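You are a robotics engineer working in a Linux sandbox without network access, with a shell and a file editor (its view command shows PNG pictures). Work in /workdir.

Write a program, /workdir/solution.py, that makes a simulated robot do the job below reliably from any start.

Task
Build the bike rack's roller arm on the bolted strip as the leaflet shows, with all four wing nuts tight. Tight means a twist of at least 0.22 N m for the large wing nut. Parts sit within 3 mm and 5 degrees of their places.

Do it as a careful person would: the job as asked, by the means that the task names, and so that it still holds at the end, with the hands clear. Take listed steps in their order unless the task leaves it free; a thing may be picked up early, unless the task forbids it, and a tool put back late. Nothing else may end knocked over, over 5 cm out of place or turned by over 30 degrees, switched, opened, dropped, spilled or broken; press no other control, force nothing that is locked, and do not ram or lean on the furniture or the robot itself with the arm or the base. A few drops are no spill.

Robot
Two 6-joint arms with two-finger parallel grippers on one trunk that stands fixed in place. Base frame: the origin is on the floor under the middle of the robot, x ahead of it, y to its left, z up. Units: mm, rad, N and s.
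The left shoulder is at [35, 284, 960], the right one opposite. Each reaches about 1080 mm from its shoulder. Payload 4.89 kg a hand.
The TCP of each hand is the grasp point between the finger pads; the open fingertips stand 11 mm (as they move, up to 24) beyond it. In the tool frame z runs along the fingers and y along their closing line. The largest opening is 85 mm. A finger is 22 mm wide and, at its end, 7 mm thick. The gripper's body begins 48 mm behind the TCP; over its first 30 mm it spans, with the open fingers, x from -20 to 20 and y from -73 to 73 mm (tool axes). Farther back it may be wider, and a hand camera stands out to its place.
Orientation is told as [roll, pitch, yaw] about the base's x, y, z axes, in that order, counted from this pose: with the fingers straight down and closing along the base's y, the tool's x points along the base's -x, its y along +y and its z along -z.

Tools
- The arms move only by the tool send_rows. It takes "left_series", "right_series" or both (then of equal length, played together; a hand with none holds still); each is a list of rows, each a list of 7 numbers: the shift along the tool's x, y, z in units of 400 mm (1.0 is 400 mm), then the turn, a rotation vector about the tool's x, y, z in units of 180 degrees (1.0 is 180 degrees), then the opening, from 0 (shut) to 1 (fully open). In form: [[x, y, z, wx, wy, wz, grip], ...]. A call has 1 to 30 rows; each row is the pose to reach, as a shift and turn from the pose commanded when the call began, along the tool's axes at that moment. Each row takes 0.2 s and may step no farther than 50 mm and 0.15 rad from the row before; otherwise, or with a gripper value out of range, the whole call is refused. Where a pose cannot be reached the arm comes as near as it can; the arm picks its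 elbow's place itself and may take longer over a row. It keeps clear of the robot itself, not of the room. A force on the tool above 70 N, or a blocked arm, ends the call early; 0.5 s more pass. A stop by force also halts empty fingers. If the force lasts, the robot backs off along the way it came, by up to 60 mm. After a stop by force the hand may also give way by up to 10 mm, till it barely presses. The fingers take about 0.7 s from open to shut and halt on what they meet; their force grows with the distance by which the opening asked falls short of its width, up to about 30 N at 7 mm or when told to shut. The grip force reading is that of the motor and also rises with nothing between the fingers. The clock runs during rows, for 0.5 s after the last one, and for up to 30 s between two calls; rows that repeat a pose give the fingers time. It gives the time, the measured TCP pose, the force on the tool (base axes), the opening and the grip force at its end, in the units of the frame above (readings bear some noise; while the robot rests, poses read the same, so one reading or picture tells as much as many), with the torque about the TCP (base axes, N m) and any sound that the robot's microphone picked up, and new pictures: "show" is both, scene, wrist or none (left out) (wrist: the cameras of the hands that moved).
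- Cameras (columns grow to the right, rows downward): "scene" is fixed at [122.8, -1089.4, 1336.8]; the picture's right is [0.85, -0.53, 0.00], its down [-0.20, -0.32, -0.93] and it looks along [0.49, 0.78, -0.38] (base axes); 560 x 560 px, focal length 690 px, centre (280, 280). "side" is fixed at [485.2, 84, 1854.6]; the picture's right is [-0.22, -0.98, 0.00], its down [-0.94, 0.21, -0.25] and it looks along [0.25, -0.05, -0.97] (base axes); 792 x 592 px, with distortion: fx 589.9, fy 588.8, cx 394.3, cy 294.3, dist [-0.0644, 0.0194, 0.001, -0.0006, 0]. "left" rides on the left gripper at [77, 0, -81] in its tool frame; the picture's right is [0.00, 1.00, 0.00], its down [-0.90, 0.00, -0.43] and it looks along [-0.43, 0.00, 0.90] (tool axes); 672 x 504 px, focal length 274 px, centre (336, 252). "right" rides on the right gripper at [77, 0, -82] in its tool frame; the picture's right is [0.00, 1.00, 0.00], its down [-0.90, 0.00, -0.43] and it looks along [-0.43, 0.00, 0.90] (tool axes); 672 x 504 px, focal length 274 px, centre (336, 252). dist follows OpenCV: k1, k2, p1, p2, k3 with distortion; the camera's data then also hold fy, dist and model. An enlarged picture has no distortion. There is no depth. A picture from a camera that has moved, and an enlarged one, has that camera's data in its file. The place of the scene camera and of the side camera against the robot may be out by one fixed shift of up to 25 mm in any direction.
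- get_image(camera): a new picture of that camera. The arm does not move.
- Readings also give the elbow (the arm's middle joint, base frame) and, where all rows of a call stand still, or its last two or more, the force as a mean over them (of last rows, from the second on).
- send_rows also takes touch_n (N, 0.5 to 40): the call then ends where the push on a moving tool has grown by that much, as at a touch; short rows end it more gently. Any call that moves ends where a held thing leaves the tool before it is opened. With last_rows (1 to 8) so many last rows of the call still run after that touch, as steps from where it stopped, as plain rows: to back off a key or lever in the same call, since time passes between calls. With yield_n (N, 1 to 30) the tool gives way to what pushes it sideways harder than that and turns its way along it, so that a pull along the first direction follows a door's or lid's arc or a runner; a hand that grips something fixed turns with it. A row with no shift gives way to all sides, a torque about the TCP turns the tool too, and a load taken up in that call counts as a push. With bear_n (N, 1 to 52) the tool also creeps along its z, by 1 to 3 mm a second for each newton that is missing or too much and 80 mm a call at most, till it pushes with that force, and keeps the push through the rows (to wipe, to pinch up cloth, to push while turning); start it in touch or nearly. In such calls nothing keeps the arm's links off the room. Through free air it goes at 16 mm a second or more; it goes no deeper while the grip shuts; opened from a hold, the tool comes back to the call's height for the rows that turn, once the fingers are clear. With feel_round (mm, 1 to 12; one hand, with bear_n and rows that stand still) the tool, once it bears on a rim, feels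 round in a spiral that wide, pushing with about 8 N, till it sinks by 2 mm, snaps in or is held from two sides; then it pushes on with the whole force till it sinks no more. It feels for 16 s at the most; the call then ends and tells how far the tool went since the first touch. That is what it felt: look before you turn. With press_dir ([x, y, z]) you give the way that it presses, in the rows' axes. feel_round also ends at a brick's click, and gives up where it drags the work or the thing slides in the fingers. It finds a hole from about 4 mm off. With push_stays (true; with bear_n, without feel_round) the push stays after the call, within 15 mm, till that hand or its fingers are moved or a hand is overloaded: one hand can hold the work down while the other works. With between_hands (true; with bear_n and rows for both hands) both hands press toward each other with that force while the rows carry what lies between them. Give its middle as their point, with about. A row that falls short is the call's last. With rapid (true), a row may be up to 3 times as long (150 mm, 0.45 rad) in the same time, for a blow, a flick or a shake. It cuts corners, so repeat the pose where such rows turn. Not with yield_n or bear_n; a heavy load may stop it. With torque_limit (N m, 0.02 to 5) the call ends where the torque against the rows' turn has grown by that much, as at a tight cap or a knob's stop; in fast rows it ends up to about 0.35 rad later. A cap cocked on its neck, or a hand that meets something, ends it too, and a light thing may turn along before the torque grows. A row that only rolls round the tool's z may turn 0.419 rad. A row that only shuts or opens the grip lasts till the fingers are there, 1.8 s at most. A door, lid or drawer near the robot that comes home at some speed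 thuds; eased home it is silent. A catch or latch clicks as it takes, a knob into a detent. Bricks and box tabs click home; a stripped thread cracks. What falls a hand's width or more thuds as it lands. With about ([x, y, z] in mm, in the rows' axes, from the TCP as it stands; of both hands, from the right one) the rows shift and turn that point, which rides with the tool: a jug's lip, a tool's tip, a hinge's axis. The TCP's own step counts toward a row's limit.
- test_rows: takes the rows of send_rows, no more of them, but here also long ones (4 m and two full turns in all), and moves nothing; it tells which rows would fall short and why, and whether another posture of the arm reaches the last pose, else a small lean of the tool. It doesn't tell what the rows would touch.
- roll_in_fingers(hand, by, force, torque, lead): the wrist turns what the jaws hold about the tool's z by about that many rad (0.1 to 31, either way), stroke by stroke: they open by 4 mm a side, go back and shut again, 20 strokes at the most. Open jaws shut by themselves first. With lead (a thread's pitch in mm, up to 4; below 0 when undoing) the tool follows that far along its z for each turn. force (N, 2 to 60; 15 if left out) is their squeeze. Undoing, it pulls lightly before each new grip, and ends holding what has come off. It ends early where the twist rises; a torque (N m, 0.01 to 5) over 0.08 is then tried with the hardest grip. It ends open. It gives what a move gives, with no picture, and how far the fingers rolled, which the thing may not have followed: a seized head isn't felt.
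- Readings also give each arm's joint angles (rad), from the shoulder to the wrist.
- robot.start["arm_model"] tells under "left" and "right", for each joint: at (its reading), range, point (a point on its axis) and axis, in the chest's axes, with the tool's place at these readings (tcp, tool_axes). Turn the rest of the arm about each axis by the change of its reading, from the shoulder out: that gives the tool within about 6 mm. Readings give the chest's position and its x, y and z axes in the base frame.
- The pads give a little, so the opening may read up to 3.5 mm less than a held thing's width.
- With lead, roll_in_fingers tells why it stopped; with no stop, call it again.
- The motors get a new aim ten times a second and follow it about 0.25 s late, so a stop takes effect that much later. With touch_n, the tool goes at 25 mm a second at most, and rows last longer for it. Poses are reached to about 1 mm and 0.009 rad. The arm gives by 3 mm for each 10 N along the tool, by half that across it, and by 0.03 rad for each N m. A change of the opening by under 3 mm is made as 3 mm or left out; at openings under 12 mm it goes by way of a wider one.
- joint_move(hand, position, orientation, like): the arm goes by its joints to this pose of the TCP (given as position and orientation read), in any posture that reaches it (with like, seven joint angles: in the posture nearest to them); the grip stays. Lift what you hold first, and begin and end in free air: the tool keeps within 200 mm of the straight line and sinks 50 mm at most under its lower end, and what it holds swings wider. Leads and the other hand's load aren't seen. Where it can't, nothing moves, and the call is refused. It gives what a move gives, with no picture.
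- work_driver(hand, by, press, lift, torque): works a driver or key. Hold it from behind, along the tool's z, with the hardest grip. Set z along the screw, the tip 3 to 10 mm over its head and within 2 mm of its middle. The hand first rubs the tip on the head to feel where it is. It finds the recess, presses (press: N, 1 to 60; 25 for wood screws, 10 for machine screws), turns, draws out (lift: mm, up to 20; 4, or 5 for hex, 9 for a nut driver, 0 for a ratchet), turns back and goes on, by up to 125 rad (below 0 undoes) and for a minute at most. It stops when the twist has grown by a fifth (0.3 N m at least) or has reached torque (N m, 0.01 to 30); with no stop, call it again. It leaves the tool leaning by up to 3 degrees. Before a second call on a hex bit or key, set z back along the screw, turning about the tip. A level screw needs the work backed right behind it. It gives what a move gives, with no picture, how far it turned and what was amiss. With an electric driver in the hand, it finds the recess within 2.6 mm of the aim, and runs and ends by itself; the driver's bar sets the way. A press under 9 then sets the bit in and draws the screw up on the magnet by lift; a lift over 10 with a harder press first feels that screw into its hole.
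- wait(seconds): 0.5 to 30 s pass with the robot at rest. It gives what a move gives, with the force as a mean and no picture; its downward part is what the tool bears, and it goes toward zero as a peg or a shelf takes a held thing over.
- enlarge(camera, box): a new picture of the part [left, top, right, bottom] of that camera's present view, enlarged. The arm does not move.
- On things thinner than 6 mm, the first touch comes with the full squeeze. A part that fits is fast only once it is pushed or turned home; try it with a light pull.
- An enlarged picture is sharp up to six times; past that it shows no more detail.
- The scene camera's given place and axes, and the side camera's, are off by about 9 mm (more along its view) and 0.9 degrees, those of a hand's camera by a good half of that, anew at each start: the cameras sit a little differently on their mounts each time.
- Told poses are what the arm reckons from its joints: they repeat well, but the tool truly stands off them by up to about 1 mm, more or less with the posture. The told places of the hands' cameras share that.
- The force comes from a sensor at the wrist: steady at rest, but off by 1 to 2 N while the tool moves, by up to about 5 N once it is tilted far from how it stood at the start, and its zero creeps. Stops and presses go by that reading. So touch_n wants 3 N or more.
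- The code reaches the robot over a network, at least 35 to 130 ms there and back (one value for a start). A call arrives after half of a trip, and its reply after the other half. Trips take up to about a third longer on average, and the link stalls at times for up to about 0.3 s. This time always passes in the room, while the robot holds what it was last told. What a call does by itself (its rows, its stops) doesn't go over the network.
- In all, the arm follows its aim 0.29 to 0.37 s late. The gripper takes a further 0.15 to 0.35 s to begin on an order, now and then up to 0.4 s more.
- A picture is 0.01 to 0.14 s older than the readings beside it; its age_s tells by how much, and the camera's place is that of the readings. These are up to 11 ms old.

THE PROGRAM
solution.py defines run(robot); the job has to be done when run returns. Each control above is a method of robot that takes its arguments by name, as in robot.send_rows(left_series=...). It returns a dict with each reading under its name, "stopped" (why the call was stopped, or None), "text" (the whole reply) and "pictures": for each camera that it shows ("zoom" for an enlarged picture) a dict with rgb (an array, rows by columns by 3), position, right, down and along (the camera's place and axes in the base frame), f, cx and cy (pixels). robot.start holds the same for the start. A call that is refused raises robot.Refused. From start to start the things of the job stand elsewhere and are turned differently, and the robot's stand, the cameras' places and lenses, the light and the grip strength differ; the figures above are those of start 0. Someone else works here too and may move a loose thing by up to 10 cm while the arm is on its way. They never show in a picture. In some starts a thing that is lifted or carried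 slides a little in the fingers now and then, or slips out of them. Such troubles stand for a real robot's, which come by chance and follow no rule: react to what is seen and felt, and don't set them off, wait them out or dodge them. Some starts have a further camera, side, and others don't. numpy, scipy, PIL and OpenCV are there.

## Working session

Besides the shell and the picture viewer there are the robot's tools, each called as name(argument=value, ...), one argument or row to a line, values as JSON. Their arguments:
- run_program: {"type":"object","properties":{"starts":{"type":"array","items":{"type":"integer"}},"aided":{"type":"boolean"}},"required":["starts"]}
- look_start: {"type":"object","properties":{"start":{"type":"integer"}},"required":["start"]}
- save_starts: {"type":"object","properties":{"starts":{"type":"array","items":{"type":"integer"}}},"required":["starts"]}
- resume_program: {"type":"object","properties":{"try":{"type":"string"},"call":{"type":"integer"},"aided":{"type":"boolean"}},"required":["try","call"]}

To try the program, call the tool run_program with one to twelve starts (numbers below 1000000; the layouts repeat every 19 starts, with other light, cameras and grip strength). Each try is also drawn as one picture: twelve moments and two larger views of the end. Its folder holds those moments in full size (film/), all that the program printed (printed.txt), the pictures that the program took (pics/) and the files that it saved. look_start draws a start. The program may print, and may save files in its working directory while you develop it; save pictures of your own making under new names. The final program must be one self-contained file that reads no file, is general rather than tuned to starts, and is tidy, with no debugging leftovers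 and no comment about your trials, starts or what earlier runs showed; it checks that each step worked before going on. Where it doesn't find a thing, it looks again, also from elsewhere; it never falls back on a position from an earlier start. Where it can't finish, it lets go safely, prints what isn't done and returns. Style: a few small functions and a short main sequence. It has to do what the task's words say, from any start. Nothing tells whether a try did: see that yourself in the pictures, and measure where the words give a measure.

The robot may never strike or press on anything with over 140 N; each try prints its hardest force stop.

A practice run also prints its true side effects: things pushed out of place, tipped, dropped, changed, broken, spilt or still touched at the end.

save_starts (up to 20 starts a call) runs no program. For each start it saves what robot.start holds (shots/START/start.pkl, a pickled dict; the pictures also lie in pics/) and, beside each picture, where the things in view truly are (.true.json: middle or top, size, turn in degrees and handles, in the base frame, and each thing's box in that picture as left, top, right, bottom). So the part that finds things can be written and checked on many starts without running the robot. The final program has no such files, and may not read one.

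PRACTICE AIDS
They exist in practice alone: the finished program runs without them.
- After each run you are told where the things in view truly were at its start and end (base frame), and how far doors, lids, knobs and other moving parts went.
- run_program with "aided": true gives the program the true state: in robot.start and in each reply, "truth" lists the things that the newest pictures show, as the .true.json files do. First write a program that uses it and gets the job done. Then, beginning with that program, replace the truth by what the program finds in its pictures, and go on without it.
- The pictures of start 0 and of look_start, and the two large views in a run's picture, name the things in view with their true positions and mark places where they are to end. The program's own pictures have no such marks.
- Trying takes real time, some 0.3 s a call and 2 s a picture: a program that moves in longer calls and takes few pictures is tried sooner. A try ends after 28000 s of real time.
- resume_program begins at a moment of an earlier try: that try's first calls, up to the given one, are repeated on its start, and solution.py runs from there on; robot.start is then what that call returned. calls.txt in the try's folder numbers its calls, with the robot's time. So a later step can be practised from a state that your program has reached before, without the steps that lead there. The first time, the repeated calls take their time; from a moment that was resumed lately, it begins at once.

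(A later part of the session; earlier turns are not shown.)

```bash
cd /workdir && ls && ls src dev && wc -l src/* && cat dev/mk.sh
```

```text
dev
final_029.py
old
pics
runs
shots
solution.py
src
src_018
src_021
src_024
src_025
src_026
src_028
src_029
src_031
src_031b
src_034
start0
tmp
dev:
b1.py
b2.py
b3.py
ba.py
ba2.py
base0.py
c1.py
c2.py
c3.py
c4.py
c5.py
c6.py
cal5.py
cv.py
dbg.py
e1.py
e10.py
e2.py
e3.py
e4.py
e5.py
ed.py
f1.py
f2.py
f3.py
f4.py
f5.py
f6.py
f7.py
f8.py
f9.py
g1.py
geo1.py
geo2.py
h2.py
hack.py
lg.py
mk.sh
n1.py
nturn.py
o1.py
o2.py
off.py
p1.py
p2.py
p3.py
p4.py
p5.py
p6.py
p7.py
rect.py
res.py
rolls.py
rp.py
s1.py
s2.py
s3.py
s4.py
s5.py
s6.py
sum.py
t1.py
t2.py
t3.py
t4.py
t5.py
t6.py
unused.py
v1.py
v2.py
v3.py
v4.py
v5.py
w1.py
x1.py
x10.py
x2.py
x3.py
x4.py
x5.py
x6.py
x7.py
x8.py
x9.py

src:
1_geom.py
2_edges.py
3_parts.py
4_arm.py
5_bench.py
6_find.py
7_plan.py
8_handle.py
8_nuts.py
9_main.py
   77 src/1_geom.py
  247 src/2_edges.py
   95 src/3_parts.py
  263 src/4_arm.py
  112 src/5_bench.py
  247 src/6_find.py
  335 src/7_plan.py
  400 src/8_handle.py
   91 src/8_nuts.py
   83 src/9_main.py
 1950 total
#!/bin/bash
# mk.sh [extra files...] : build solution.py from src + extras
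cd /workdir; cat src/[0-9]*.py "$@" > solution.py; python3 -c "import ast;ast.parse(open('solution.py').read())"
```

```bash
cd /workdir && cat src/1_geom.py src/3_parts.py src/6_find.py
```

```text
"""Builds the bike rack's roller arm on its bolted strip, in the order of the leaflet.

Parts are found, and found again before each grasp and each insertion, by fitting edge models to the
pictures of the hand cameras. Poses are 4 x 4 matrices in mm; angles are in degrees.
"""
import copy
import itertools
from contextlib import suppress
from dataclasses import dataclass, field, replace
from functools import cached_property, lru_cache, partial

import cv2
import numpy as np
from scipy.spatial.transform import Rotation

# ---------------------------------------------------------------- poses

X, Y, Z = np.eye(3)
norm = np.linalg.norm


def unit(v):
    return v / norm(v, axis=-1, keepdims=True)


def turn(axis, degrees=None):
    """Rotation about an axis by degrees, or by a rotation vector."""
    return Rotation.from_rotvec(axis if degrees is None else np.radians(degrees) * np.asarray(axis)).as_matrix()


def rotvec(R):
    return Rotation.from_matrix(R).as_rotvec()


def swing(a, b):
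    """The shortest rotation that takes direction a to direction b."""
    return Rotation.align_vectors([b], [a])[0].as_matrix()


def pose(p=(0, 0, 0), R=np.eye(3)):
    T = np.eye(4)
    T[:3, :3], T[:3, 3] = R, p
    return T


def spin(axis, degrees):
    return pose(R=turn(axis, degrees))


def inv(T):
    return pose(-T[:3, :3].T @ T[:3, 3], T[:3, :3].T)


def apply(T, points):
    """Points (n x 3, or one) moved by a pose, or by each of a stack of poses."""
    origin = T[:3, 3] if T.ndim == 2 else T[:, None, :3, 3]
    return np.asarray(points, float) @ np.swapaxes(T[..., :3, :3], -1, -2) + origin


def shifted(T, by):
    T = T.copy()
    T[..., :3, 3] += by
    return T


def tilt_of(T):
    return np.degrees(np.arccos(np.clip(abs(T[..., 2, 2]), 0, 1)))


def levelled(T):
    return pose(T[:3, 3], swing(T[:3, 2], Z * np.sign(T[2, 2])) @ T[:3, :3])


def angle_between(A, B):
    return np.degrees(norm(rotvec(A[:3, :3].T @ B[:3, :3])))


# ---------------------------------------------------------------- the kit

BOLT_Y = (141.5, 45.0, -45.0, -141.5)  # along the strip
BOLT_TOP, COVER_TOP, BOARD, PITCH = 119.3, 107.0, 15.0, 1.25
NUT_ENTRY = 2.1  # how far a nut sinks over the tip of its bolt before the thread takes
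HOLES = [(0, y) for y in BOLT_Y]
WING = [(7.7, 2.9), (12.9, 4.6), (19.7, 13.2), (19.7, 20.35), (15.85, 23.2), (11.6, 21.7), (6.5, 10.0)]
HALF_FORK = [(18.8, 66), (-30, 66), (-84.8, 54), (-84.8, 36), (-40, 28), (-22.4, 14)]


def disc(radius, height, hole, sides=40, bevel=0.0):
    return Shape().add(ring(radius, sides), 0, height, bevel=bevel).drill(hole, 0, height)


def wing_nut():
    shape = Shape(1.0).add(ring(8.25, 32), 0, 11.7, bevel=0.6).drill(4.2, 0, 11.7)
    for s in (1, -1):
        shape.add(WING, -2, 2, pose(R=np.c_[s * Y, Z, s * X]))
    return shape


def tyre_fork():
    half, prong = np.array(HALF_FORK), np.array([(-19, 66), *HALF_FORK[1:], (-19, 14)])
    outline = np.vstack([half, (-19.2, 0), half[::-1] * [1, -1]])
    pieces = [rectangle(19, 66), prong, prong[::-1] * [1, -1]]
    return Shape(2.5).add(outline, 0, BOARD, pieces=pieces).drill(4.7, 0, BOARD, HOLES[1:3])


def bolted_strip():
    shape = Shape(3.0).add(rectangle(19, 166.5), 0, BOARD)
    shape.edges = shape.edges[(shape.edges[:, 2] > BOARD - 1) | (abs(shape.edges[:, 1]) < 135)]
    for place in HOLES:
        shape.add(ring(4, 12, place), BOLT_TOP - 21.6, BOLT_TOP - 1.5)
    return shape


@lru_cache(None)
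def bolt_tips(ys):
    shape = Shape(1.0).drill(3, BOLT_TOP, BOLT_TOP, [(0, y) for y in ys])
    for y in ys:
        shape.add(ring(4, 24, (0, y)), BOLT_TOP - 21.6, BOLT_TOP - 1.5)
    return shape


@lru_cache(None)
def bolt_in_cover(y, washer):
    """A bolt's tip with the cover around it, and with or without its washer."""
    shape = Shape(3.0).add(rectangle(19, 166.5), COVER_TOP - BOARD, COVER_TOP)
    shape.edges = shape.edges[abs(shape.edges[:, 1] - y) < 40]
    shape.step, top = 1.0, COVER_TOP + 3 * washer
    if washer:
        shape.add(ring(11.4, 40, (0, y)), COVER_TOP, top)
    shape.drill(5.05 if washer else 4.7, top, top, [(0, y)]).drill(3, BOLT_TOP, BOLT_TOP, [(0, y)])
    return shape.add(ring(4, 24, (0, y)), top, BOLT_TOP - 1.5)


SHAPE = dict(flange=disc(24.9, 8, 4.65, bevel=0.5), roller=disc(16.95, 60, 5.6, bevel=0.1),
             spacer=disc(20.05, 31, 4.6, sides=8), washer=disc(11.4, 3, 5.05, bevel=0.1),
             cover=Shape(3.0).add(rectangle(19, 166.5), 0, BOARD).drill(4.7, 0, BOARD, HOLES),
             fork=tyre_fork(), nut=wing_nut())
STRIP, BOARDS = bolted_strip(), ("fork", "cover")
BOLTS = [prism(ring(4, 12, place), BOARD, BOLT_TOP) for place in HOLES]
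SPINS = dict(flange=24, roller=24, washer=24, spacer=8, nut=2, cover=2, fork=1)  # like poses about the hole

# The leaflet's steps: the part, the places along the strip, the height of the seat.
# The inner nuts come first, because the cover rests on the spacers.
OUTER, INNER = BOLT_Y[::3], BOLT_Y[1:3]
LEAFLET = [("flange", OUTER, 15), ("roller", OUTER, 23), ("flange", OUTER, 83), ("spacer", INNER, 15),
           ("fork", [0], 46), ("spacer", INNER, 61), ("cover", [0], 92), ("washer", BOLT_Y, 107),
           ("nut", INNER + OUTER, 110)]

# The mat and what is fixed to it, about the middle of the strip.
BENCH_HEIGHT = 750.0  # a first guess for the search
MAT_X, MAT_Y, TABLE, LEAFLET_FOOT, WALL = (-185, 135), (-460, 460), -12.0, 140, 260
DOOR = (150, 540)  # beyond this corner the door's handle stands out
CARD = prism([(LEAFLET_FOOT - 2, TABLE), (WALL, TABLE), (WALL, 290), (244, 290)],  # the leaflet, from the side
             -228, 228).at(spin(X, 90))
MAT_SIDES = ([box((x, x + 0.1), MAT_Y, (TABLE, 0)) for x in MAT_X]
             + [box(MAT_X, (y, y + 0.1), (TABLE, 0)) for y in MAT_Y])
PEGS = [(0, -235 - 55 * k) for k in range(4)]
RESTS = [("cover", (100, 0, 12)), ("fork", (104, 330, 12))] + [("washer", (*peg, 12)) for peg in PEGS]
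FIXTURES = ([box((-32, 32), (s * 135, s * 179), (0, 12)) for s in (1, -1)]
            + [box((73, 127), (s * 81, s * 99), (0, 12)) for s in (1, -1)]
            + [box((17, 124), (330 + s * 36, 330 + s * 54), (0, 12)) for s in (1, -1)]
            + [prism(ring(r, 12, peg), 0, top) for peg in PEGS for r, top in ((9, 12), (2.7, 20))])


@lru_cache(None)
def symmetries(kind):
    """The moves of a part that leave it looking the same."""
    height = 2 * SHAPE[kind].centre[2]
    flips = [np.eye(4)] + [pose(height * Z, turn(X, 180))] * (kind != "nut")
    return np.array([flip @ spin(Z, 360 * k / SPINS[kind]) for flip in flips for k in range(SPINS[kind])])


# ---------------------------------------------------------------- finding parts

STEADY, LOOSE = [3, 3, 0.7, 1, 1, 10], [3, 3, 2, 8, 8, 10]  # slack for a part that lies flat, or anyhow
# The directions in a part that may point up when it lies on its side.
SIDES = dict(roller=[X], spacer=[X], nut=[X, turn(Z, 18.5) @ X, turn(Z, -18.5) @ X, turn(Y, 27.5) @ X])


@lru_cache(None)
def attitudes(kind, anyhow):
    """The ways a kind of part may be turned: as it rests on the flat, or anyhow."""
    step = dict(spacer=11.25, nut=15, fork=4, cover=1.5).get(kind, 360)
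    spins = np.arange(0, 360 / SPINS[kind] if step < 360 else 1, step)
    if kind in BOARDS:
        return [turn(Z, a) for a in spins]
    if anyhow:
        return [turn(Z, a) @ turn(Y, tilt) @ turn(Z, b)
                for tilt in range(10, dict(nut=180, washer=60).get(kind, 91), 16)
                for a in np.linspace(0, 360, round(22 * np.sin(np.radians(tilt))) + 2)[1:] for b in spins]
    return [turn(Z, a) for a in spins] + [turn(Z, a) @ swing(up, Z) for up in SIDES.get(kind, ())
                                          for a in range(0, 360 if kind == "nut" else 180, 10)]


def guesses_at(bench, kind, eye, spot, anyhow):
    """Poses in which a part resting on the bench would be seen in front of the spot."""
    shape, ground = SHAPE[kind], bench.ground(spot[2] - 10 * (kind in BOARDS))
    anchors = [(*hole, BOARD) for hole in dict(fork=HOLES[1:3], cover=HOLES).get(kind, [])] or [shape.centre]
    return [ground.rested(shape, pose(spot - R @ anchor, R), eye)
            for R in attitudes(kind, anyhow) for anchor in anchors]


def rests_near(part):
    """The poses in which the part could rest on the flat with about its present heading, the nearest first."""
    poses = []
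    for up in [Z, *SIDES.get(part.kind, ())]:
        ups = (part.T @ symmetries(part.kind))[:, :3, :3] @ up
        poses.append(pose(part.centre, swing(ups[ups[:, 2].argmax()], Z)) @ pose(-part.centre) @ part.T)
    return sorted(poses, key=partial(angle_between, part.T))


def refit(bench, part, view, radius):
    """Fit a loose part anew within radius of where it was; gives the pose and its share."""
    shape, view = part.shape, view.behind(bench.things(part) + bench.bolts())
    yaws = dict(spacer=(0, -12, 12), nut=(0, -12, 12), fork=(0, -4, 4), cover=(0, -1.5, 1.5)).get(part.kind, (0,))
    starts = [part.T] + [T for T in rests_near(part) if 5 < angle_between(T, part.T) < 42]
    guesses = [pose(part.centre) @ spin(Z, a) @ pose(-part.centre) @ T for a in yaws for T in starts]
    T, share = best_fit(shape, guesses, view, radius, LOOSE, 2 + len(starts), least=0.4, all_round=True)
    flat = rests_near(Part(part.kind, T))[0]
    if angle_between(flat, T) < 14:
        ground = bench.ground(apply(T, shape.points)[:, 2].min())
        rests = (ground.rested(shape, flat, view.T[:3, 3], margin) for margin in (0, -4))  # on a step, or next to it
        flat, its_share = max((fit(shape, rest, view, STEADY, least=0.4, all_round=True) for rest in rests),
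                              key=lambda entry: entry[1])
        if its_share > 0.75 * share:
            return flat, its_share
    return T, share


def edge_on(kind, T, view):
    """Whether a disc would show only its rim, which any straight edge resembles."""
    return kind in ("flange", "washer") and abs(T[:3, 2] @ unit(apply(T, SHAPE[kind].centre) - view.T[:3, 3])) < 0.12


def identify(bench, view, spot, kinds, thorough):
    """The part that is seen in front of a spot of the mat's plane, or None."""
    astray = abs(apply(inv(bench.frame), spot)[1]) > MAT_Y[1] + 55  # among things that are no part of the kit
    best, most = None, SURE + 0.1 if astray else SEEN
    for anyhow in (False, True)[:1 + (thorough and not astray)]:
        for kind in kinds:
            if anyhow and most > SURE and kind != best.kind:
                continue
            guesses = guesses_at(bench, kind, view.T[:3, 3], spot, anyhow)
            radius, slack = dict(flange=28, roller=34, spacer=24, nut=24).get(kind, 14), LOOSE if anyhow else STEADY
            T, share = best_fit(SHAPE[kind], guesses, view, radius, slack, 4 + 8 * anyhow, least=0.8, all_round=True)
            if share - 0.05 * anyhow > most and not edge_on(kind, T, view):
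                best, most = Part(kind, T, share), share
    return best


class EdgeMap:
    """The edges on the bench that nothing known accounts for, seen from above."""
    XS, YS = np.arange(-228, 245, 1.0), np.arange(-640, 500, 1.0)

    def __init__(self, view, frame):
        self.frame, self.eye = frame, apply(inv(frame), view.T[:3, 3])
        top, seen = view.top_view(np.log(cv2.GaussianBlur(view.light, (0, 0), 1) + 0.004), frame, self.XS, self.YS)
        g = (cv2.Sobel(top, cv2.CV_32F, 1, 0) + 1j * cv2.Sobel(top, cv2.CV_32F, 0, 1)) / 8
        energy = (abs(g) ** 2).mean(2) + 1e-9
        self.direction = (g * g).mean(2) / energy
        self.strength = np.clip((np.sqrt(energy) - 0.1) / 0.15, 0, 1) * seen
        self.erase([CARD.at(frame)])
        self.erase([side.at(frame) for side in MAT_SIDES], 5)

    def erase(self, solids, pen=10):
        for solid in solids:
            rays = apply(inv(self.frame), solid.corners) - self.eye
            flat = self.eye + rays * (self.eye[2] / np.maximum(-rays[:, 2:], 20))
            blot(self.strength, flat[:, 1::-1] - [self.YS[0], self.XS[0]], pen)

    def busiest(self):
        """The spot with the most edges of all directions around it, and their amount."""
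        near, aligned = partial(shrunk, k=1 / 3, blur=3.5), self.strength * self.direction
        amount = near(self.strength) - np.hypot(near(aligned.real.copy()), near(aligned.imag.copy()))
        i, j = np.unravel_index(amount.argmax(), amount.shape)
        return apply(self.frame, [self.XS[3 * i + 1], self.YS[3 * j + 1], 0]), amount[i, j]


def take_stock(bench, view):
    """Bring the list of loose parts, and of other things in the way, up to date with a view."""
    for part in list(bench.loose):
        if view.behind(bench.things(part)).screened(part.points).mean() < 0.4:
            found = Part(part.kind, *refit(bench, part, view, 5))
            if found.share < SEEN:
                bench.loose.remove(part)
            elif found.share > part.share or norm(found.centre - part.centre) > 3:
                part.T, part.share = found.T, found.share
    bench.clutter = [thing for thing in bench.clutter if view.screened(thing.centre[None])[0]]
    edges, ground = EdgeMap(view, bench.frame), bench.ground()
    edges.erase(bench.fixtures() + bench.things() + view.screens)
    for _ in range(30):
        spot, amount = edges.busiest()
        if amount < 0.045:
            break
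        kinds = [kind for kind in SHAPE if bench.lacks(kind)]
        uneven = ground.headroom(spot[None], 36) < ground.headroom(spot[None], -36) - 5
        part = identify(bench, view.behind(bench.things()), spot, kinds, uneven)
        unknown = prism(ring(16, 12), 0, 45).at(pose(spot))
        if part:
            part.T, part.share = refit(bench, part, view, 2)
            bench.loose.append(part)
        else:
            bench.clutter.append(unknown)
        edges.erase(part.shape.at(part.T) if part else [unknown])


def fallen_on_bolts(bench, view, kind):
    """Parts of a kind fitted to the places where they would rest if they had fallen onto a bolt."""
    for seat in SEATS[len(bench.mounted):]:
        if seat.kind == kind:
            T = shifted(bench.strip @ seat.T, (BOLT_TOP - NUT_ENTRY - seat.T[2, 3]) * (kind == "nut") * Z)
            guesses = [T @ spin(Z, a) for a in range(0, 180 if kind == "nut" else 45 if kind == "spacer" else 1, 15)]
            yield Part(kind, *best_fit(seat.shape, guesses, view, 3, [1, 1, 0.7, 1, 1, 8], least=0.6, all_round=True))


def fallen_on_parts(bench, view, kind):
    """Parts of a kind fitted to the things that were not made out, as if they lay on top of a spacer or a roller."""
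    eye = view.T[:3, 3]
    for spot, height in itertools.product([thing.corners[:12].mean(0) for thing in bench.clutter], (31, 60)):
        if not view.screened(spot[None] + 4 * Z)[0]:
            lift = height * (eye - spot) / (eye - spot)[2]
            guesses = [shifted(T, lift) for T in guesses_at(bench, kind, eye, spot, False)]
            yield Part(kind, *best_fit(SHAPE[kind], guesses, view, 28, STEADY, least=0.8, all_round=True))


@lru_cache(None)
def tumbles(kind):
    """The ways a board may be turned once it has fallen."""
    if kind == "cover":
        return [turn(Z, a) @ turn(X, b) @ turn(Y, c)
                for a in range(-24, 25, 3) for b in (-16, 0, 16) for c in range(0, 180, 15)]
    return [turn(Z, a) @ turn(Y, tilt) @ turn(Z, b - a) for tilt in range(0, 91, 18)
            for a in np.linspace(0, 360, round(20 * np.sin(np.radians(tilt))) + 2)[1:] for b in range(0, 360, 10)]


def sharpened(shape, T, view, steps, ignored):
    """A rough pose made better by searching ever finer turns (degrees) and distances around it."""
    for spread in (1, 0.5, 0.25):
        centre = apply(T, shape.centre)
        near = [pose(centre + (view.T[:3, 3] - centre) * nearer * spread, turn(np.radians(steps) * k * spread))
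                @ pose(-centre) @ T for nearer in (-0.035, 0, 0.035) for k in itertools.product((-1, 0, 1), repeat=3)]
        T = (search(shape, near, view, 16 * spread, 1, ignored * (spread > 0.3)) + [T])[0]
    return T


def reddest(view):
    """The line of sight to the middle of the reddest patch in a view, and how red that is."""
    light = shrunk(view.light, 1 / 8, 1) + 0.003
    red = cv2.GaussianBlur(np.log(light[..., 0] / light[..., 1]), (0, 0), 2)
    middle = 8 * np.median(np.argwhere(red > 0.8 * red.max()), 0)[::-1] + 3.5
    return view.T[:3, :3] @ [*(middle - view.centre) / view.f, 1], red.max()


def fallen_boards(bench, view, kind):
    """Fits of a board that leans or stands on edge: the fork where the view is red, the cover along the strip."""
    shape, eye, known = SHAPE[kind], view.T[:3, 3], bench.fixtures() + bench.things()
    relief, ignored = Relief(bench.frame, known), known + [solid.at(bench.frame) for solid in MAT_SIDES + [CARD]]
    ray, redness = reddest(view)
    if kind == "cover":
        spots = apply(bench.frame, [(35, 0, z) for z in (20, 65, 110)])
        radius, steps, least = 85, (8, 9, 1.5), 0.9
    elif redness > 1.5:
        spots = eye + np.outer(bench.frame[2, 3] + [25, 60] - eye[2], ray) / ray[2]
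        radius, steps, least = 40, (9, 9, 4), 0.6
    else:
        return
    guesses = [pose(spot, bench.frame[:3, :3] @ R) @ pose(-shape.centre) for R in tumbles(kind) for spot in spots]
    clear = view.behind(bench.things())
    for T in search(shape, guesses, view, radius, 24, ignored):
        T = sharpened(shape, T, clear, steps, ignored)
        part = Part(kind, *fit(shape, T, clear, [3, 3, 8, 6, 6, 3], least=least, all_round=True))
        rests = relief.headroom(part.points, -4) > -8 and relief.headroom(part.points, 6) < 8
        if rests and (kind == "fork" or part.share > 0.76):  # the cover's straight edges are easily mistaken
            yield part


def search_odd_places(bench, view, kind):
    """Look for a missing part on the boards, at the bolts and pegs, and wherever something unknown was seen."""
    ground, clear = bench.ground(np.inf), view.behind(bench.things())
    tops = apply(bench.frame, [(x, y, 0) for x in range(-75, 126, 25) for y in range(-400, 401, 25)])
    spots = [(spot, False) for spot in tops[ground.headroom(tops[:, None]) < 1 - BOARD]]
    spots += [(spot, True) for spot in apply(bench.frame, [(*place, 0) for place in HOLES + PEGS])]
    spots = [(spot - ground.headroom(spot[None]) * Z, anyhow) for spot, anyhow in spots]
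    spots += [(thing.corners[:12].mean(0), True) for thing in bench.clutter]
    found = [identify(bench, clear, spot, [kind], anyhow) for spot, anyhow in spots
             if not clear.screened(spot[None] + 4 * Z)[0]] + list(fallen_on_bolts(bench, clear, kind))
    found += fallen_boards(bench, view, kind) if kind in BOARDS else []
    found += fallen_on_parts(bench, clear, kind) if kind in ("flange", "spacer") else []
    known = bench.phantoms + [part.centre for part in bench.loose if part.share > SURE]
    found = [part for part in found if part and part.share > SURE - 0.03 and not bench.on_seat(part)
             and all(norm(part.centre - place) > 7 for place in known)]
    return max(found, key=lambda part: part.share, default=None)


def rough_bench(view):
    """The bench's frame from the pattern of strip, cleats and cover on the mat, and how well it matches."""
    red = np.log(view.tone[..., 0] ** 2 / view.tone[..., 1])
    x, y = np.meshgrid(np.arange(-60, 119, 3.0), np.arange(-225, 226, 3.0), indexing="ij")
    pattern = ((abs(abs(x - 50) - 50) < 20) & (abs(y) < 167)) | ((abs(x) < 32) & (abs(abs(y) - 160) < 21))
    xs, ys, matches = np.arange(-360, 420, 3.0), np.arange(-600, 600, 3.0), []
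    grain = np.random.default_rng(0).uniform(0, 0.02, (len(xs), len(ys))).astype(np.float32)
    for yaw in np.arange(-24, 25, 1.5):
        frame = pose([750, 0, BENCH_HEIGHT + 20], turn(Z, yaw))
        top, seen = view.top_view(red, frame, xs, ys)
        top = np.where(seen, top, np.median(top[seen])) + grain
        match = cv2.matchTemplate(top, pattern.astype(np.float32), cv2.TM_CCOEFF_NORMED)
        i, j = np.unravel_index(match.argmax(), match.shape)
        matches.append((frame @ pose([xs[i] - x[0, 0], ys[j] - y[0, 0], -20]), match.max()))
    return max(matches, key=lambda entry: entry[1])


def exact_bench(view, rough):
    """The bench's level frame, from the edges of the strip, its bolts and the cover."""
    shape = bolted_strip().add(rectangle(19, 166.5, (100, 0)), 12, 27).drill(4.7, 12, 27, np.add(HOLES, (100, 0)))
    guesses = [rough @ pose(z * Z, turn(Z, a)) for a in (-1.5, 0, 1.5) for z in range(-24, 25, 6)]
    T, share = best_fit(shape, guesses, view, 24, [4, 4, 8, 0.15, 0.15, 1.5], 6)
    return levelled(T), share
```

```bash
cd /workdir && cat src/7_plan.py
```

```text
# ---------------------------------------------------------------- choosing grasps

BLOCKED = np.inf
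CLEARANCE = 0.5  # of the fingertips over the mat

ENDWISE = [np.c_[-way * Y, way * Z, -X] for way in (1, -1)]  # axes of a tool that shuts along a part's hole
WING_SPAN, WING_TIPS = 39.8, [[(x, y, z) for x in (-2, 2) for z in (14, 19.5)] for y in (19.7, -19.7)]


@dataclass(eq=False)
class Grasp:
    T: np.ndarray        # the tool's pose in the part's frame
    contact: np.ndarray  # the point between the pads, in the part's frame
    width: float
    cost: float = 0.0
    mounts: bool = True  # whether the part can go onto its bolt in this grasp
    lands: bool = False  # whether a fingertip must touch down to reach the part
    play: float = 14.0   # by how much the fingers open wider than the part, where there is room


@dataclass
class Plan:
    """How an arm takes a part, and whether it goes to its seat or is first set down in one of the goal poses."""
    cost: float = BLOCKED
    part: Part = None
    arm: Arm = None
    grasp: Grasp = None
    tool: np.ndarray = None
    opening: float = FULL_OPENING
    goals: np.ndarray = None


def cheapest(plans):
    return min(plans, key=lambda plan: plan.cost, default=Plan())


def grasp_of(width, contact, depth, lean, azimuth=0, **more):
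    """A grasp that leans about its closing line, with the pads' lowest corner depth below the contact."""
    sin, cos = abs(np.sin(np.radians(lean))), np.cos(np.radians(lean))
    aside = min(abs(lean) / 25, 1) * max(0, 11 - depth)
    on_pad = [-np.sign(lean) * aside, 0, fingertip(width) - (depth - (11 - aside) * sin) / cos]
    R = turn(Z, azimuth) @ turn(Y, lean) @ DOWN
    return Grasp(pose(contact - R @ on_pad, R), np.array(contact, float), width, **more)


def pinch_of(width, contact, R, past, cost):
    """A grasp that serves only to move a part; the fingertips reach so far past the contact."""
    return Grasp(pose(contact - (fingertip(width) - past) * R[:, 2], R), np.array(contact, float), width, cost, False)


def fallen_grasps(width, height):
    """Grasps for a round part that is on its side or leans: across its middle, or by its two faces."""
    return ([pinch_of(width, height / 2 * Z, turn(Y, lean) @ DOWN, 6, 20) for lean in (-90, -75, -60, 60, 75, 90)]
            + [pinch_of(height, (width / 2 - 6, 0, height / 2), R, 6, 50) for R in ENDWISE])


def board_grasps(kind):
    """Grasps across a board near its middle; and, for one that has fallen, by its two faces or across a prong."""
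    width, x, ys = dict(fork=(40.3, -1.3, [0]), cover=(38, 0, [0, 25, 50]))[kind]
    rims = dict(fork=[(11, 0, 0), (-10, 58, 90), (-77, 45, 180)], cover=[(11, 0, 0), (11, 70, 0)])[kind]
    return ([grasp_of(width, (x, y, 7.5), depth, lean, azimuth, cost=cost + 1.2 * y)
             for y in ys for depth, cost in ((12, 0), (6, 30))
             for lean in (0, -8, 8, -16, 16, -24, 24, -32, 32, -42, 42) for azimuth in (90, -90)]
            + [pinch_of(BOARD, (*rim, 7.5), turn(Z, azimuth + lean) @ R, 8, 20 + 0.4 * abs(rim[1]))
               for *rim, azimuth in rims for lean in (0, -25, 25, -50, 50) for R in ENDWISE]
            + [grasp_of(34.2, (-55, 45.6, 7.5), 6, lean, azimuth, cost=40, mounts=False)
               for lean in (0, -20, 20) for azimuth in (0, 180) if kind == "fork"])


@lru_cache(None)
def grasps(kind):
    leans = (0, -15, 15, -30, 30, -45, 45)
    if kind in BOARDS:
        return board_grasps(kind)
    if kind == "nut":
        return ([grasp_of(16.5, 8 * Z, 4.5, lean, 90, mounts=not lean) for lean in leans[:5]]
                + [pinch_of(11.7, turn(Z, roll) @ (5.8, -roll / 3, 5.85), turn(Z, roll) @ R, past, cost + abs(roll))
                   for R in ENDWISE for roll in (0, -18.5, 18.5) for past, cost in ((2.5, 10), (1.4, 50))])
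    if kind == "washer":
        return ([grasp_of(24, 1.5 * Z, 4.5, lean) for lean in leans[:5]]
                + [grasp_of(24, 2.2 * Z, 1.4, lean, cost=40, lands=True, play=7) for lean in leans[:5]]
                + fallen_grasps(24, 3))
    width, height, level, depth = dict(flange=(50, 8, 5.6, 4), roller=(34.5, 60, 45, 15), spacer=(37, 31, 24, 9))[kind]
    return [grasp_of(width, level * Z, depth, lean) for lean in leans] + fallen_grasps(width, height)


def by_wings(part, relief, way, lean, aside, lag):
    """A grasp of a nut's wing tips that reaches as low as it can and follows their slope to within lag."""
    (x, y, z), contact = way * part.T[:3, 1], 16.8 * Z
    slope = np.degrees(np.arcsin(np.clip(z, -1, 1)))
    roll = np.clip(slope - np.clip(slope, -lag, lag), -40, 40)
    tool = pose(apply(part.T, contact), turn(Z, np.degrees(np.arctan2(-x, y))) @ turn(X, roll))
    tool = tool @ grasp_of(WING_SPAN, 0 * Z, 10, lean).T @ pose(aside * X)
    lacking = max(0, CLEARANCE - relief.headroom(apply(tool, hand_points(WING_SPAN + 10, WING_SPAN))))
    tool = tool @ pose(lacking / tool[2, 2] * Z)
    on_pads = apply(inv(tool) @ part.T, WING_TIPS)
    overlap = np.minimum(fingertip(WING_SPAN) - on_pads[..., 2], 11 - abs(on_pads[..., 0])).max(1).min()
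    shallow = max(0, 4 - overlap)
    cost = 3 * shallow ** 2 + 10 * max(0, abs(slope - roll) - 4) + 0.06 * lean ** 2 + abs(aside)
    holds = overlap > 0 and abs(slope - roll) < 14
    return Grasp(inv(part.T) @ tool, contact, WING_SPAN, cost if holds else BLOCKED, False, lacking * shallow > 0)


def wing_grasps(part, relief):
    return [min((by_wings(part, relief, way, lean, aside, lag) for aside in (0, -4, 4, -8, 8) for lag in (4, 8, 13)),
                key=lambda grasp: grasp.cost)
            for lean in (0, -12, 12, -24, 24) for way in (1, -1) if part.kind == "nut"]


def strain(arm, tools, rise, twist=0.0):
    """What speaks against each of the tool's poses, from which it must be able to rise so far."""
    spare = np.minimum(arm.spare_reach(tools), arm.spare_reach(shifted(tools, rise * Z)))
    turned, tilt = arm.twist(tools), np.degrees(np.arccos(np.clip(-tools[:, 2, 2], -1, 1)))
    cost = (0.25 * tilt + 0.008 * tilt ** 2 + 0.05 * abs(turned - twist) + 0.6 * (12 - spare).clip(0)
            + 0.05 * (-100 * tools[:, 2, 0]).clip(0) ** 1.5)  # a low camera sees badly
    far = tools[:, 1, 3] * np.sign(arm.shoulder[1]) < -330
    wrenched = (abs(turned) > TWIST_LIMIT - 4) | (tilt > 75) | (arm.fold(tools) > 0.8)
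    return np.where((spare < 0) | wrenched | far, BLOCKED, cost)


def doubts(part, tools):
    """What speaks against each of the tool's poses because one like it has missed the part."""
    return sum(100 * (abs(tools[:, :3, 1] @ T[:3, 1]) > 0.9) * (tools[:, :3, 2] @ T[:3, 2] > 0.85) for T in part.misses)


def best_pose(arm, grasp, tools, costs, relief, short=1.5, per_mm=10.0):
    """The cheapest of the tool's poses with room for the hand, which may stop up to short above the pose."""
    best = Plan()
    for i in np.argsort(costs):
        if costs[i] + grasp.cost >= best.cost:
            break
        for play, margin, extra in ((14, 6, 0), (10, 2, 15), (6, 0, 70)):
            opening = min(grasp.width + min(play, grasp.play), FULL_OPENING)
            lacking = max(0, CLEARANCE - arm.headroom(relief, tools[i], opening, grasp.width, margin))
            cost = costs[i] + grasp.cost + extra + per_mm * lacking
            if lacking <= short and cost < best.cost:
                best = Plan(cost, None, arm, grasp, shifted(tools[i], lacking * Z), opening)
    return best


def way_up(tool):
    """The steepest direction along the pads' faces."""
    return unit(Z - tool[2, 1] * tool[:3, 1])


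def fouls(part, grasp, tool):
    """Whether the hand would run into the part itself on its way down to the tool's pose."""
    hand = apply(tool, hand_points(round(grasp.width) + 8, round(grasp.width) + 8))
    return any(solid.hides(hand, tool[:3, 3] + 1e4 * way_up(tool), 0).any() for solid in part.shape.at(part.T))


def best_pick(arm, grasp, part, relief):
    """The pads may meet the part a little askew."""
    askew = (0, 3, 6, 10, 14) if part.kind in BOARDS else (0, 7, 12) if tilt_of(part.T) > 3 else (0,)
    angles, alike = np.unique([askew, np.negative(askew)]), symmetries(part.kind)
    across = unit(np.cross(grasp.T[:3, 1], Z)) if grasp.mounts else grasp.T[:3, 0]
    rolled = np.array([pose(grasp.contact) @ spin(across, a) @ pose(-grasp.contact) @ grasp.T for a in angles])
    tools = (part.T @ alike[:, None] @ rolled).reshape(-1, 4, 4)
    costs = strain(arm, tools, 20) + doubts(part, tools) + np.tile(2 * abs(angles), len(alike))
    if part.kind == "fork" and tilt_of(part.T) > 10:
        costs[[cost < BLOCKED and fouls(part, grasp, tool) for cost, tool in zip(costs, tools)]] = BLOCKED
    return best_pose(arm, grasp, tools, costs, relief, 1.5 if grasp.mounts else 0.6)


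def all_picks(bench, part, relief):
    plans = [best_pick(arm, grasp, part, relief) for arm in bench.arms for grasp in grasps(part.kind)]
    for grasp, arm in itertools.product(wing_grasps(part, relief), bench.arms):
        tools = (part.T @ grasp.T)[None]
        plans.append(best_pose(arm, grasp, tools, strain(arm, tools, 20) + doubts(part, tools), relief, 0.6))
    return sorted((plan for plan in plans if plan.cost < BLOCKED), key=lambda plan: plan.cost)


def best_place(arm, grasp, held, goals, relief, short=7):
    """Where the tool sets a part down in one of the goal poses, or lets it go up to short above."""
    tools = goals @ inv(held)
    return best_pose(arm, grasp, tools, strain(arm, tools, 15), relief, short, 8)


def best_mount(bench, arm, grasp, held, seat, relief):
    """Where the tool lets go of a part on its bolts. A round part may lean a little, if the reach demands it."""
    nut, goal, height = seat.kind == "nut", bench.strip @ seat.T, BOLT_TOP - seat.T[2, 3]
    upright = goal @ (turns(24) if nut else symmetries(seat.kind)) @ inv(held)
    for lean in [0] if seat.kind in BOARDS else range(5 if nut else 3):
        tools = arm.leaned_in(upright, goal[:3, 3], lean)
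        costs = strain(arm, tools, height + 4, 160 * nut) + 25 * lean
        costs[nut & (arm.twist(tools) < 140)] = BLOCKED
        plan = best_pose(arm, grasp, tools, costs, relief, max(height - 7, 0), 0.4)
        if plan.tool is not None:
            break
    return plan


@lru_cache(None)
def turns(n):
    return np.array([spin(Z, 360 * k / n) for k in range(n)])


def cramped(relief, spots):
    """What speaks against each of these spots on the mat as a place for a part that is to be taken again."""
    x, y, _ = apply(inv(relief.frame), spots).T
    inside = (MAT_X[0] + 30 < x) & (x < MAT_X[1] - 25) & (abs(y) < MAT_Y[1] - 50)
    tests = ((32, 1), (44, 1), (44, 14), (60, 14), (90, 40))  # how far around, and from what height on, things count
    crowded = sum(11 * (relief.headroom(spots[:, None], far) < -height) for far, height in tests)
    return np.where(inside, crowded + 0.5 * (85 - np.minimum(x - MAT_X[0], MAT_Y[1] - abs(y))).clip(0), BLOCKED)


def free_spots(bench, part, near):
    """Places on the mat that will stay free, each with its cost; the roomy ones and those near a point come first."""
    relief = bench.relief(part, finished=True)
    spots = apply(bench.frame, [(x, y, 0) for x in range(MAT_X[0] + 35, MAT_X[1] - 30, 22)
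                                for y in range(MAT_Y[0] + 60, MAT_Y[1] - 55, 25)])
    spots = spots[relief.headroom(spots[:, None], 32) > -1]
    costs, chosen = 0.1 * norm(spots - near, axis=1) + cramped(relief, spots), []
    for i in np.argsort(costs):
        if len(chosen) < 8 and all(norm(spots[i] - other) > 60 for other, _ in chosen):
            chosen.append((spots[i], costs[i]))
    return chosen


@lru_cache(None)
def resting_turns(kind):
    """Sets of attitudes to set a part down in, the best first.

    It may be let go at a slant, from which it rights itself; or else on its side, or about to fall on it."""
    if kind == "nut":
        wings_to_robot = [spin(Z, 180 + a) for a in range(-60, 61, 20)]
        return [[S @ spin(Y, tilt) @ flip for tilt in tilts for S in headings for flip in symmetries("nut")]
                for tilts, headings in (((0, 24), turns(24)), ((90,), wings_to_robot), ((120,), wings_to_robot))]
    slants = dict(spacer=(30, 90), roller=(12, 90)).get(kind, (25, 45))
    return [turns(24)] + [[S @ spin(axis, tilt) for axis in [Y] + [X] * (kind == "fork") for tilt in (slant, -slant)
                           for S in turns(24)] for slant in slants]


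def resting_at(shape, attitude, spot):
    foot = apply(attitude, shape.points)[:, 2].min()
    return shifted(attitude, spot - apply(attitude, shape.centre) * [1, 1, 0] - foot * Z)


def resting_goals(bench, part, near, attitudes_there):
    """For each place with room, the poses of a part in these attitudes there, and the cost of the place.

    A board's own supports come first."""
    shape, relief, level = part.shape, bench.relief(part), pose(R=bench.frame[:3, :3])
    supports = [(apply(bench.frame, p + shape.centre * [1, 1, 0]), 0) for kind, p in RESTS[:2] if kind == part.kind]
    for spot, cost in supports + free_spots(bench, part, near):
        goals = np.array([resting_at(shape, level @ T, spot) for T in attitudes_there])
        roomy = relief.headroom(apply(goals, shape.points), 24 * (part.kind in BOARDS)) > -1
        if roomy.any():
            yield goals[roomy], cost


def plan_direct(bench, part, seat, relief):
    """The best way to take a part straight to its seat."""
    plans = []
    for arm, grasp in itertools.product(bench.arms, grasps(part.kind)):
        mount = best_mount(bench, arm, grasp, inv(grasp.T), seat, relief) if grasp.mounts else Plan()
        if mount.cost < cheapest(plans).cost:
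            plans.append(best_pick(arm, grasp, part, relief))
            plans[-1].cost, plans[-1].part = plans[-1].cost + mount.cost, part
    return cheapest(plans)


def plan_relay(bench, part, seat, relief):
    """The best way to set a part down elsewhere, so that it gets nearer to going onto its seat."""
    near = (part.centre + 2 * apply(bench.strip, seat.T[:3, 3] if seat else np.zeros(3))) / 3
    picks, best = all_picks(bench, part, relief), Plan()
    for rank, attitudes_there in enumerate(resting_turns(part.kind) if picks else ()):
        for goals, extra in resting_goals(bench, part, near, attitudes_there):
            extra += 50 + rank * (170 + 150 * part.moves)
            if seat and rank == 0:
                extra += plan_direct(bench, Part(part.kind, goals[0]), seat, relief).cost
            for pick in itertools.takewhile(lambda pick: pick.cost + extra < best.cost, picks):
                cost = pick.cost + extra + best_place(pick.arm, pick.grasp, inv(pick.grasp.T), goals, relief).cost
                best = cheapest([best, replace(pick, cost=cost, part=part, goals=goals)])
    return best


def plan_shove(bench, part):
    """The best way to push a part out into the open with shut fingers; its goal is the tool's last pose."""
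    foot, top = part.points[:, 2].min(), part.points[:, 2].max()
    relief, low = bench.relief(part), bench.relief(part, under=top + 2)
    leans = [np.eye(4)] + [spin([*axis, 0], lean) for lean in (9, 22, 38) for axis in ring(1, 8)]
    tools = np.array([lean @ S @ pose(fingertip(0) * Z, DOWN) for lean in leans for S in turns(12)])
    tools[:, 2, 3] += foot + 1.2 - apply(tools, hand_points(0, 0))[..., 2].min(1)
    below, best = np.r_[part.centre[:2], 0], Plan()
    for way, length in itertools.product(np.c_[ring(1, 20), np.zeros(20)], (45, 85, 130, 190)):
        steps = np.linspace(0, length, max(9, length // 14))[:, None] * way
        extra = 0.1 * length + 3 * cramped(relief, below + steps[-1:] + bench.frame[2, 3] * Z)[0]
        if extra >= best.cost or low.headroom(np.vstack(part.points + steps[2:, None]), -4) < -1.5:
            continue
        starts = shifted(tools, below + (((part.points - below) @ way).min() - 17) * way)
        for arm in bench.arms:
            costs = np.maximum(strain(arm, starts, 20), strain(arm, shifted(starts, steps[-1]), 20))
            costs += extra + doubts(part, starts)
            for i in itertools.takewhile(lambda i: costs[i] < best.cost, np.argsort(costs)):
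                if all(arm.headroom(relief, shifted(starts[i], step), 0, 0, 2) > 0 for step in steps):
                    best = Plan(costs[i], part, arm, None, starts[i], 0, shifted(starts[i], steps[-1]))
    return best


def plan_among(bench, parts, seat):
    """The best next move toward filling a seat with one of these parts; the nearer ones are preferred."""
    best, parts = Plan(), sorted(parts, key=lambda part: norm(part.centre - apply(bench.strip, seat.centre)))
    for planner, good_enough in ((plan_direct, 90), (plan_relay, BLOCKED)):
        for nearer, part in enumerate(parts):
            plan = planner(bench, part, seat, bench.relief(part))
            plan.cost += 6 * nearer + 20 * len(part.misses) + 20 * part.moves + 600 * max(0, SURE - part.share)
            best = cheapest([best, plan])
        if best.cost < good_enough:
            return best
    return cheapest(plan_shove(bench, part) for part in parts if part.kind not in BOARDS and part.share > SURE)


def plan_for(bench, seat):
    """The best next move toward filling a seat. A part that lies on the roller arm, or in its way, comes first."""
    parts = [part for part in bench.loose if part.kind == seat.kind]
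    strays = [part for part in parts if len(part.misses) < 4 and part.share > SURE
              and bench.relief(part, True).headroom(part.points * [1, 1, 0] + bench.frame[2, 3] * Z) < -40]
    plan = plan_among(bench, strays, seat)
    return plan if plan.part else plan_among(bench, parts, seat)


def plan_clearing(bench):
    """A move for a part that the growing roller arm would shut in; it has no part if there is none."""
    for part in bench.loose:
        x, y, _ = apply(inv(bench.frame), part.centre)
        near = part.kind in ("spacer", "nut") and abs(x + 20) < 110 and abs(y) < 300
        if near and part.share > SURE and len(part.misses) + part.moves < 2:
            now, later = (cheapest(all_picks(bench, part, bench.relief(part, finished))) for finished in (False, True))
            shut_in = later.cost > min(now.cost + 25, 100)
            if shut_in and (plan := plan_relay(bench, part, None, bench.relief(part))).part:
                return plan
    return Plan()
```

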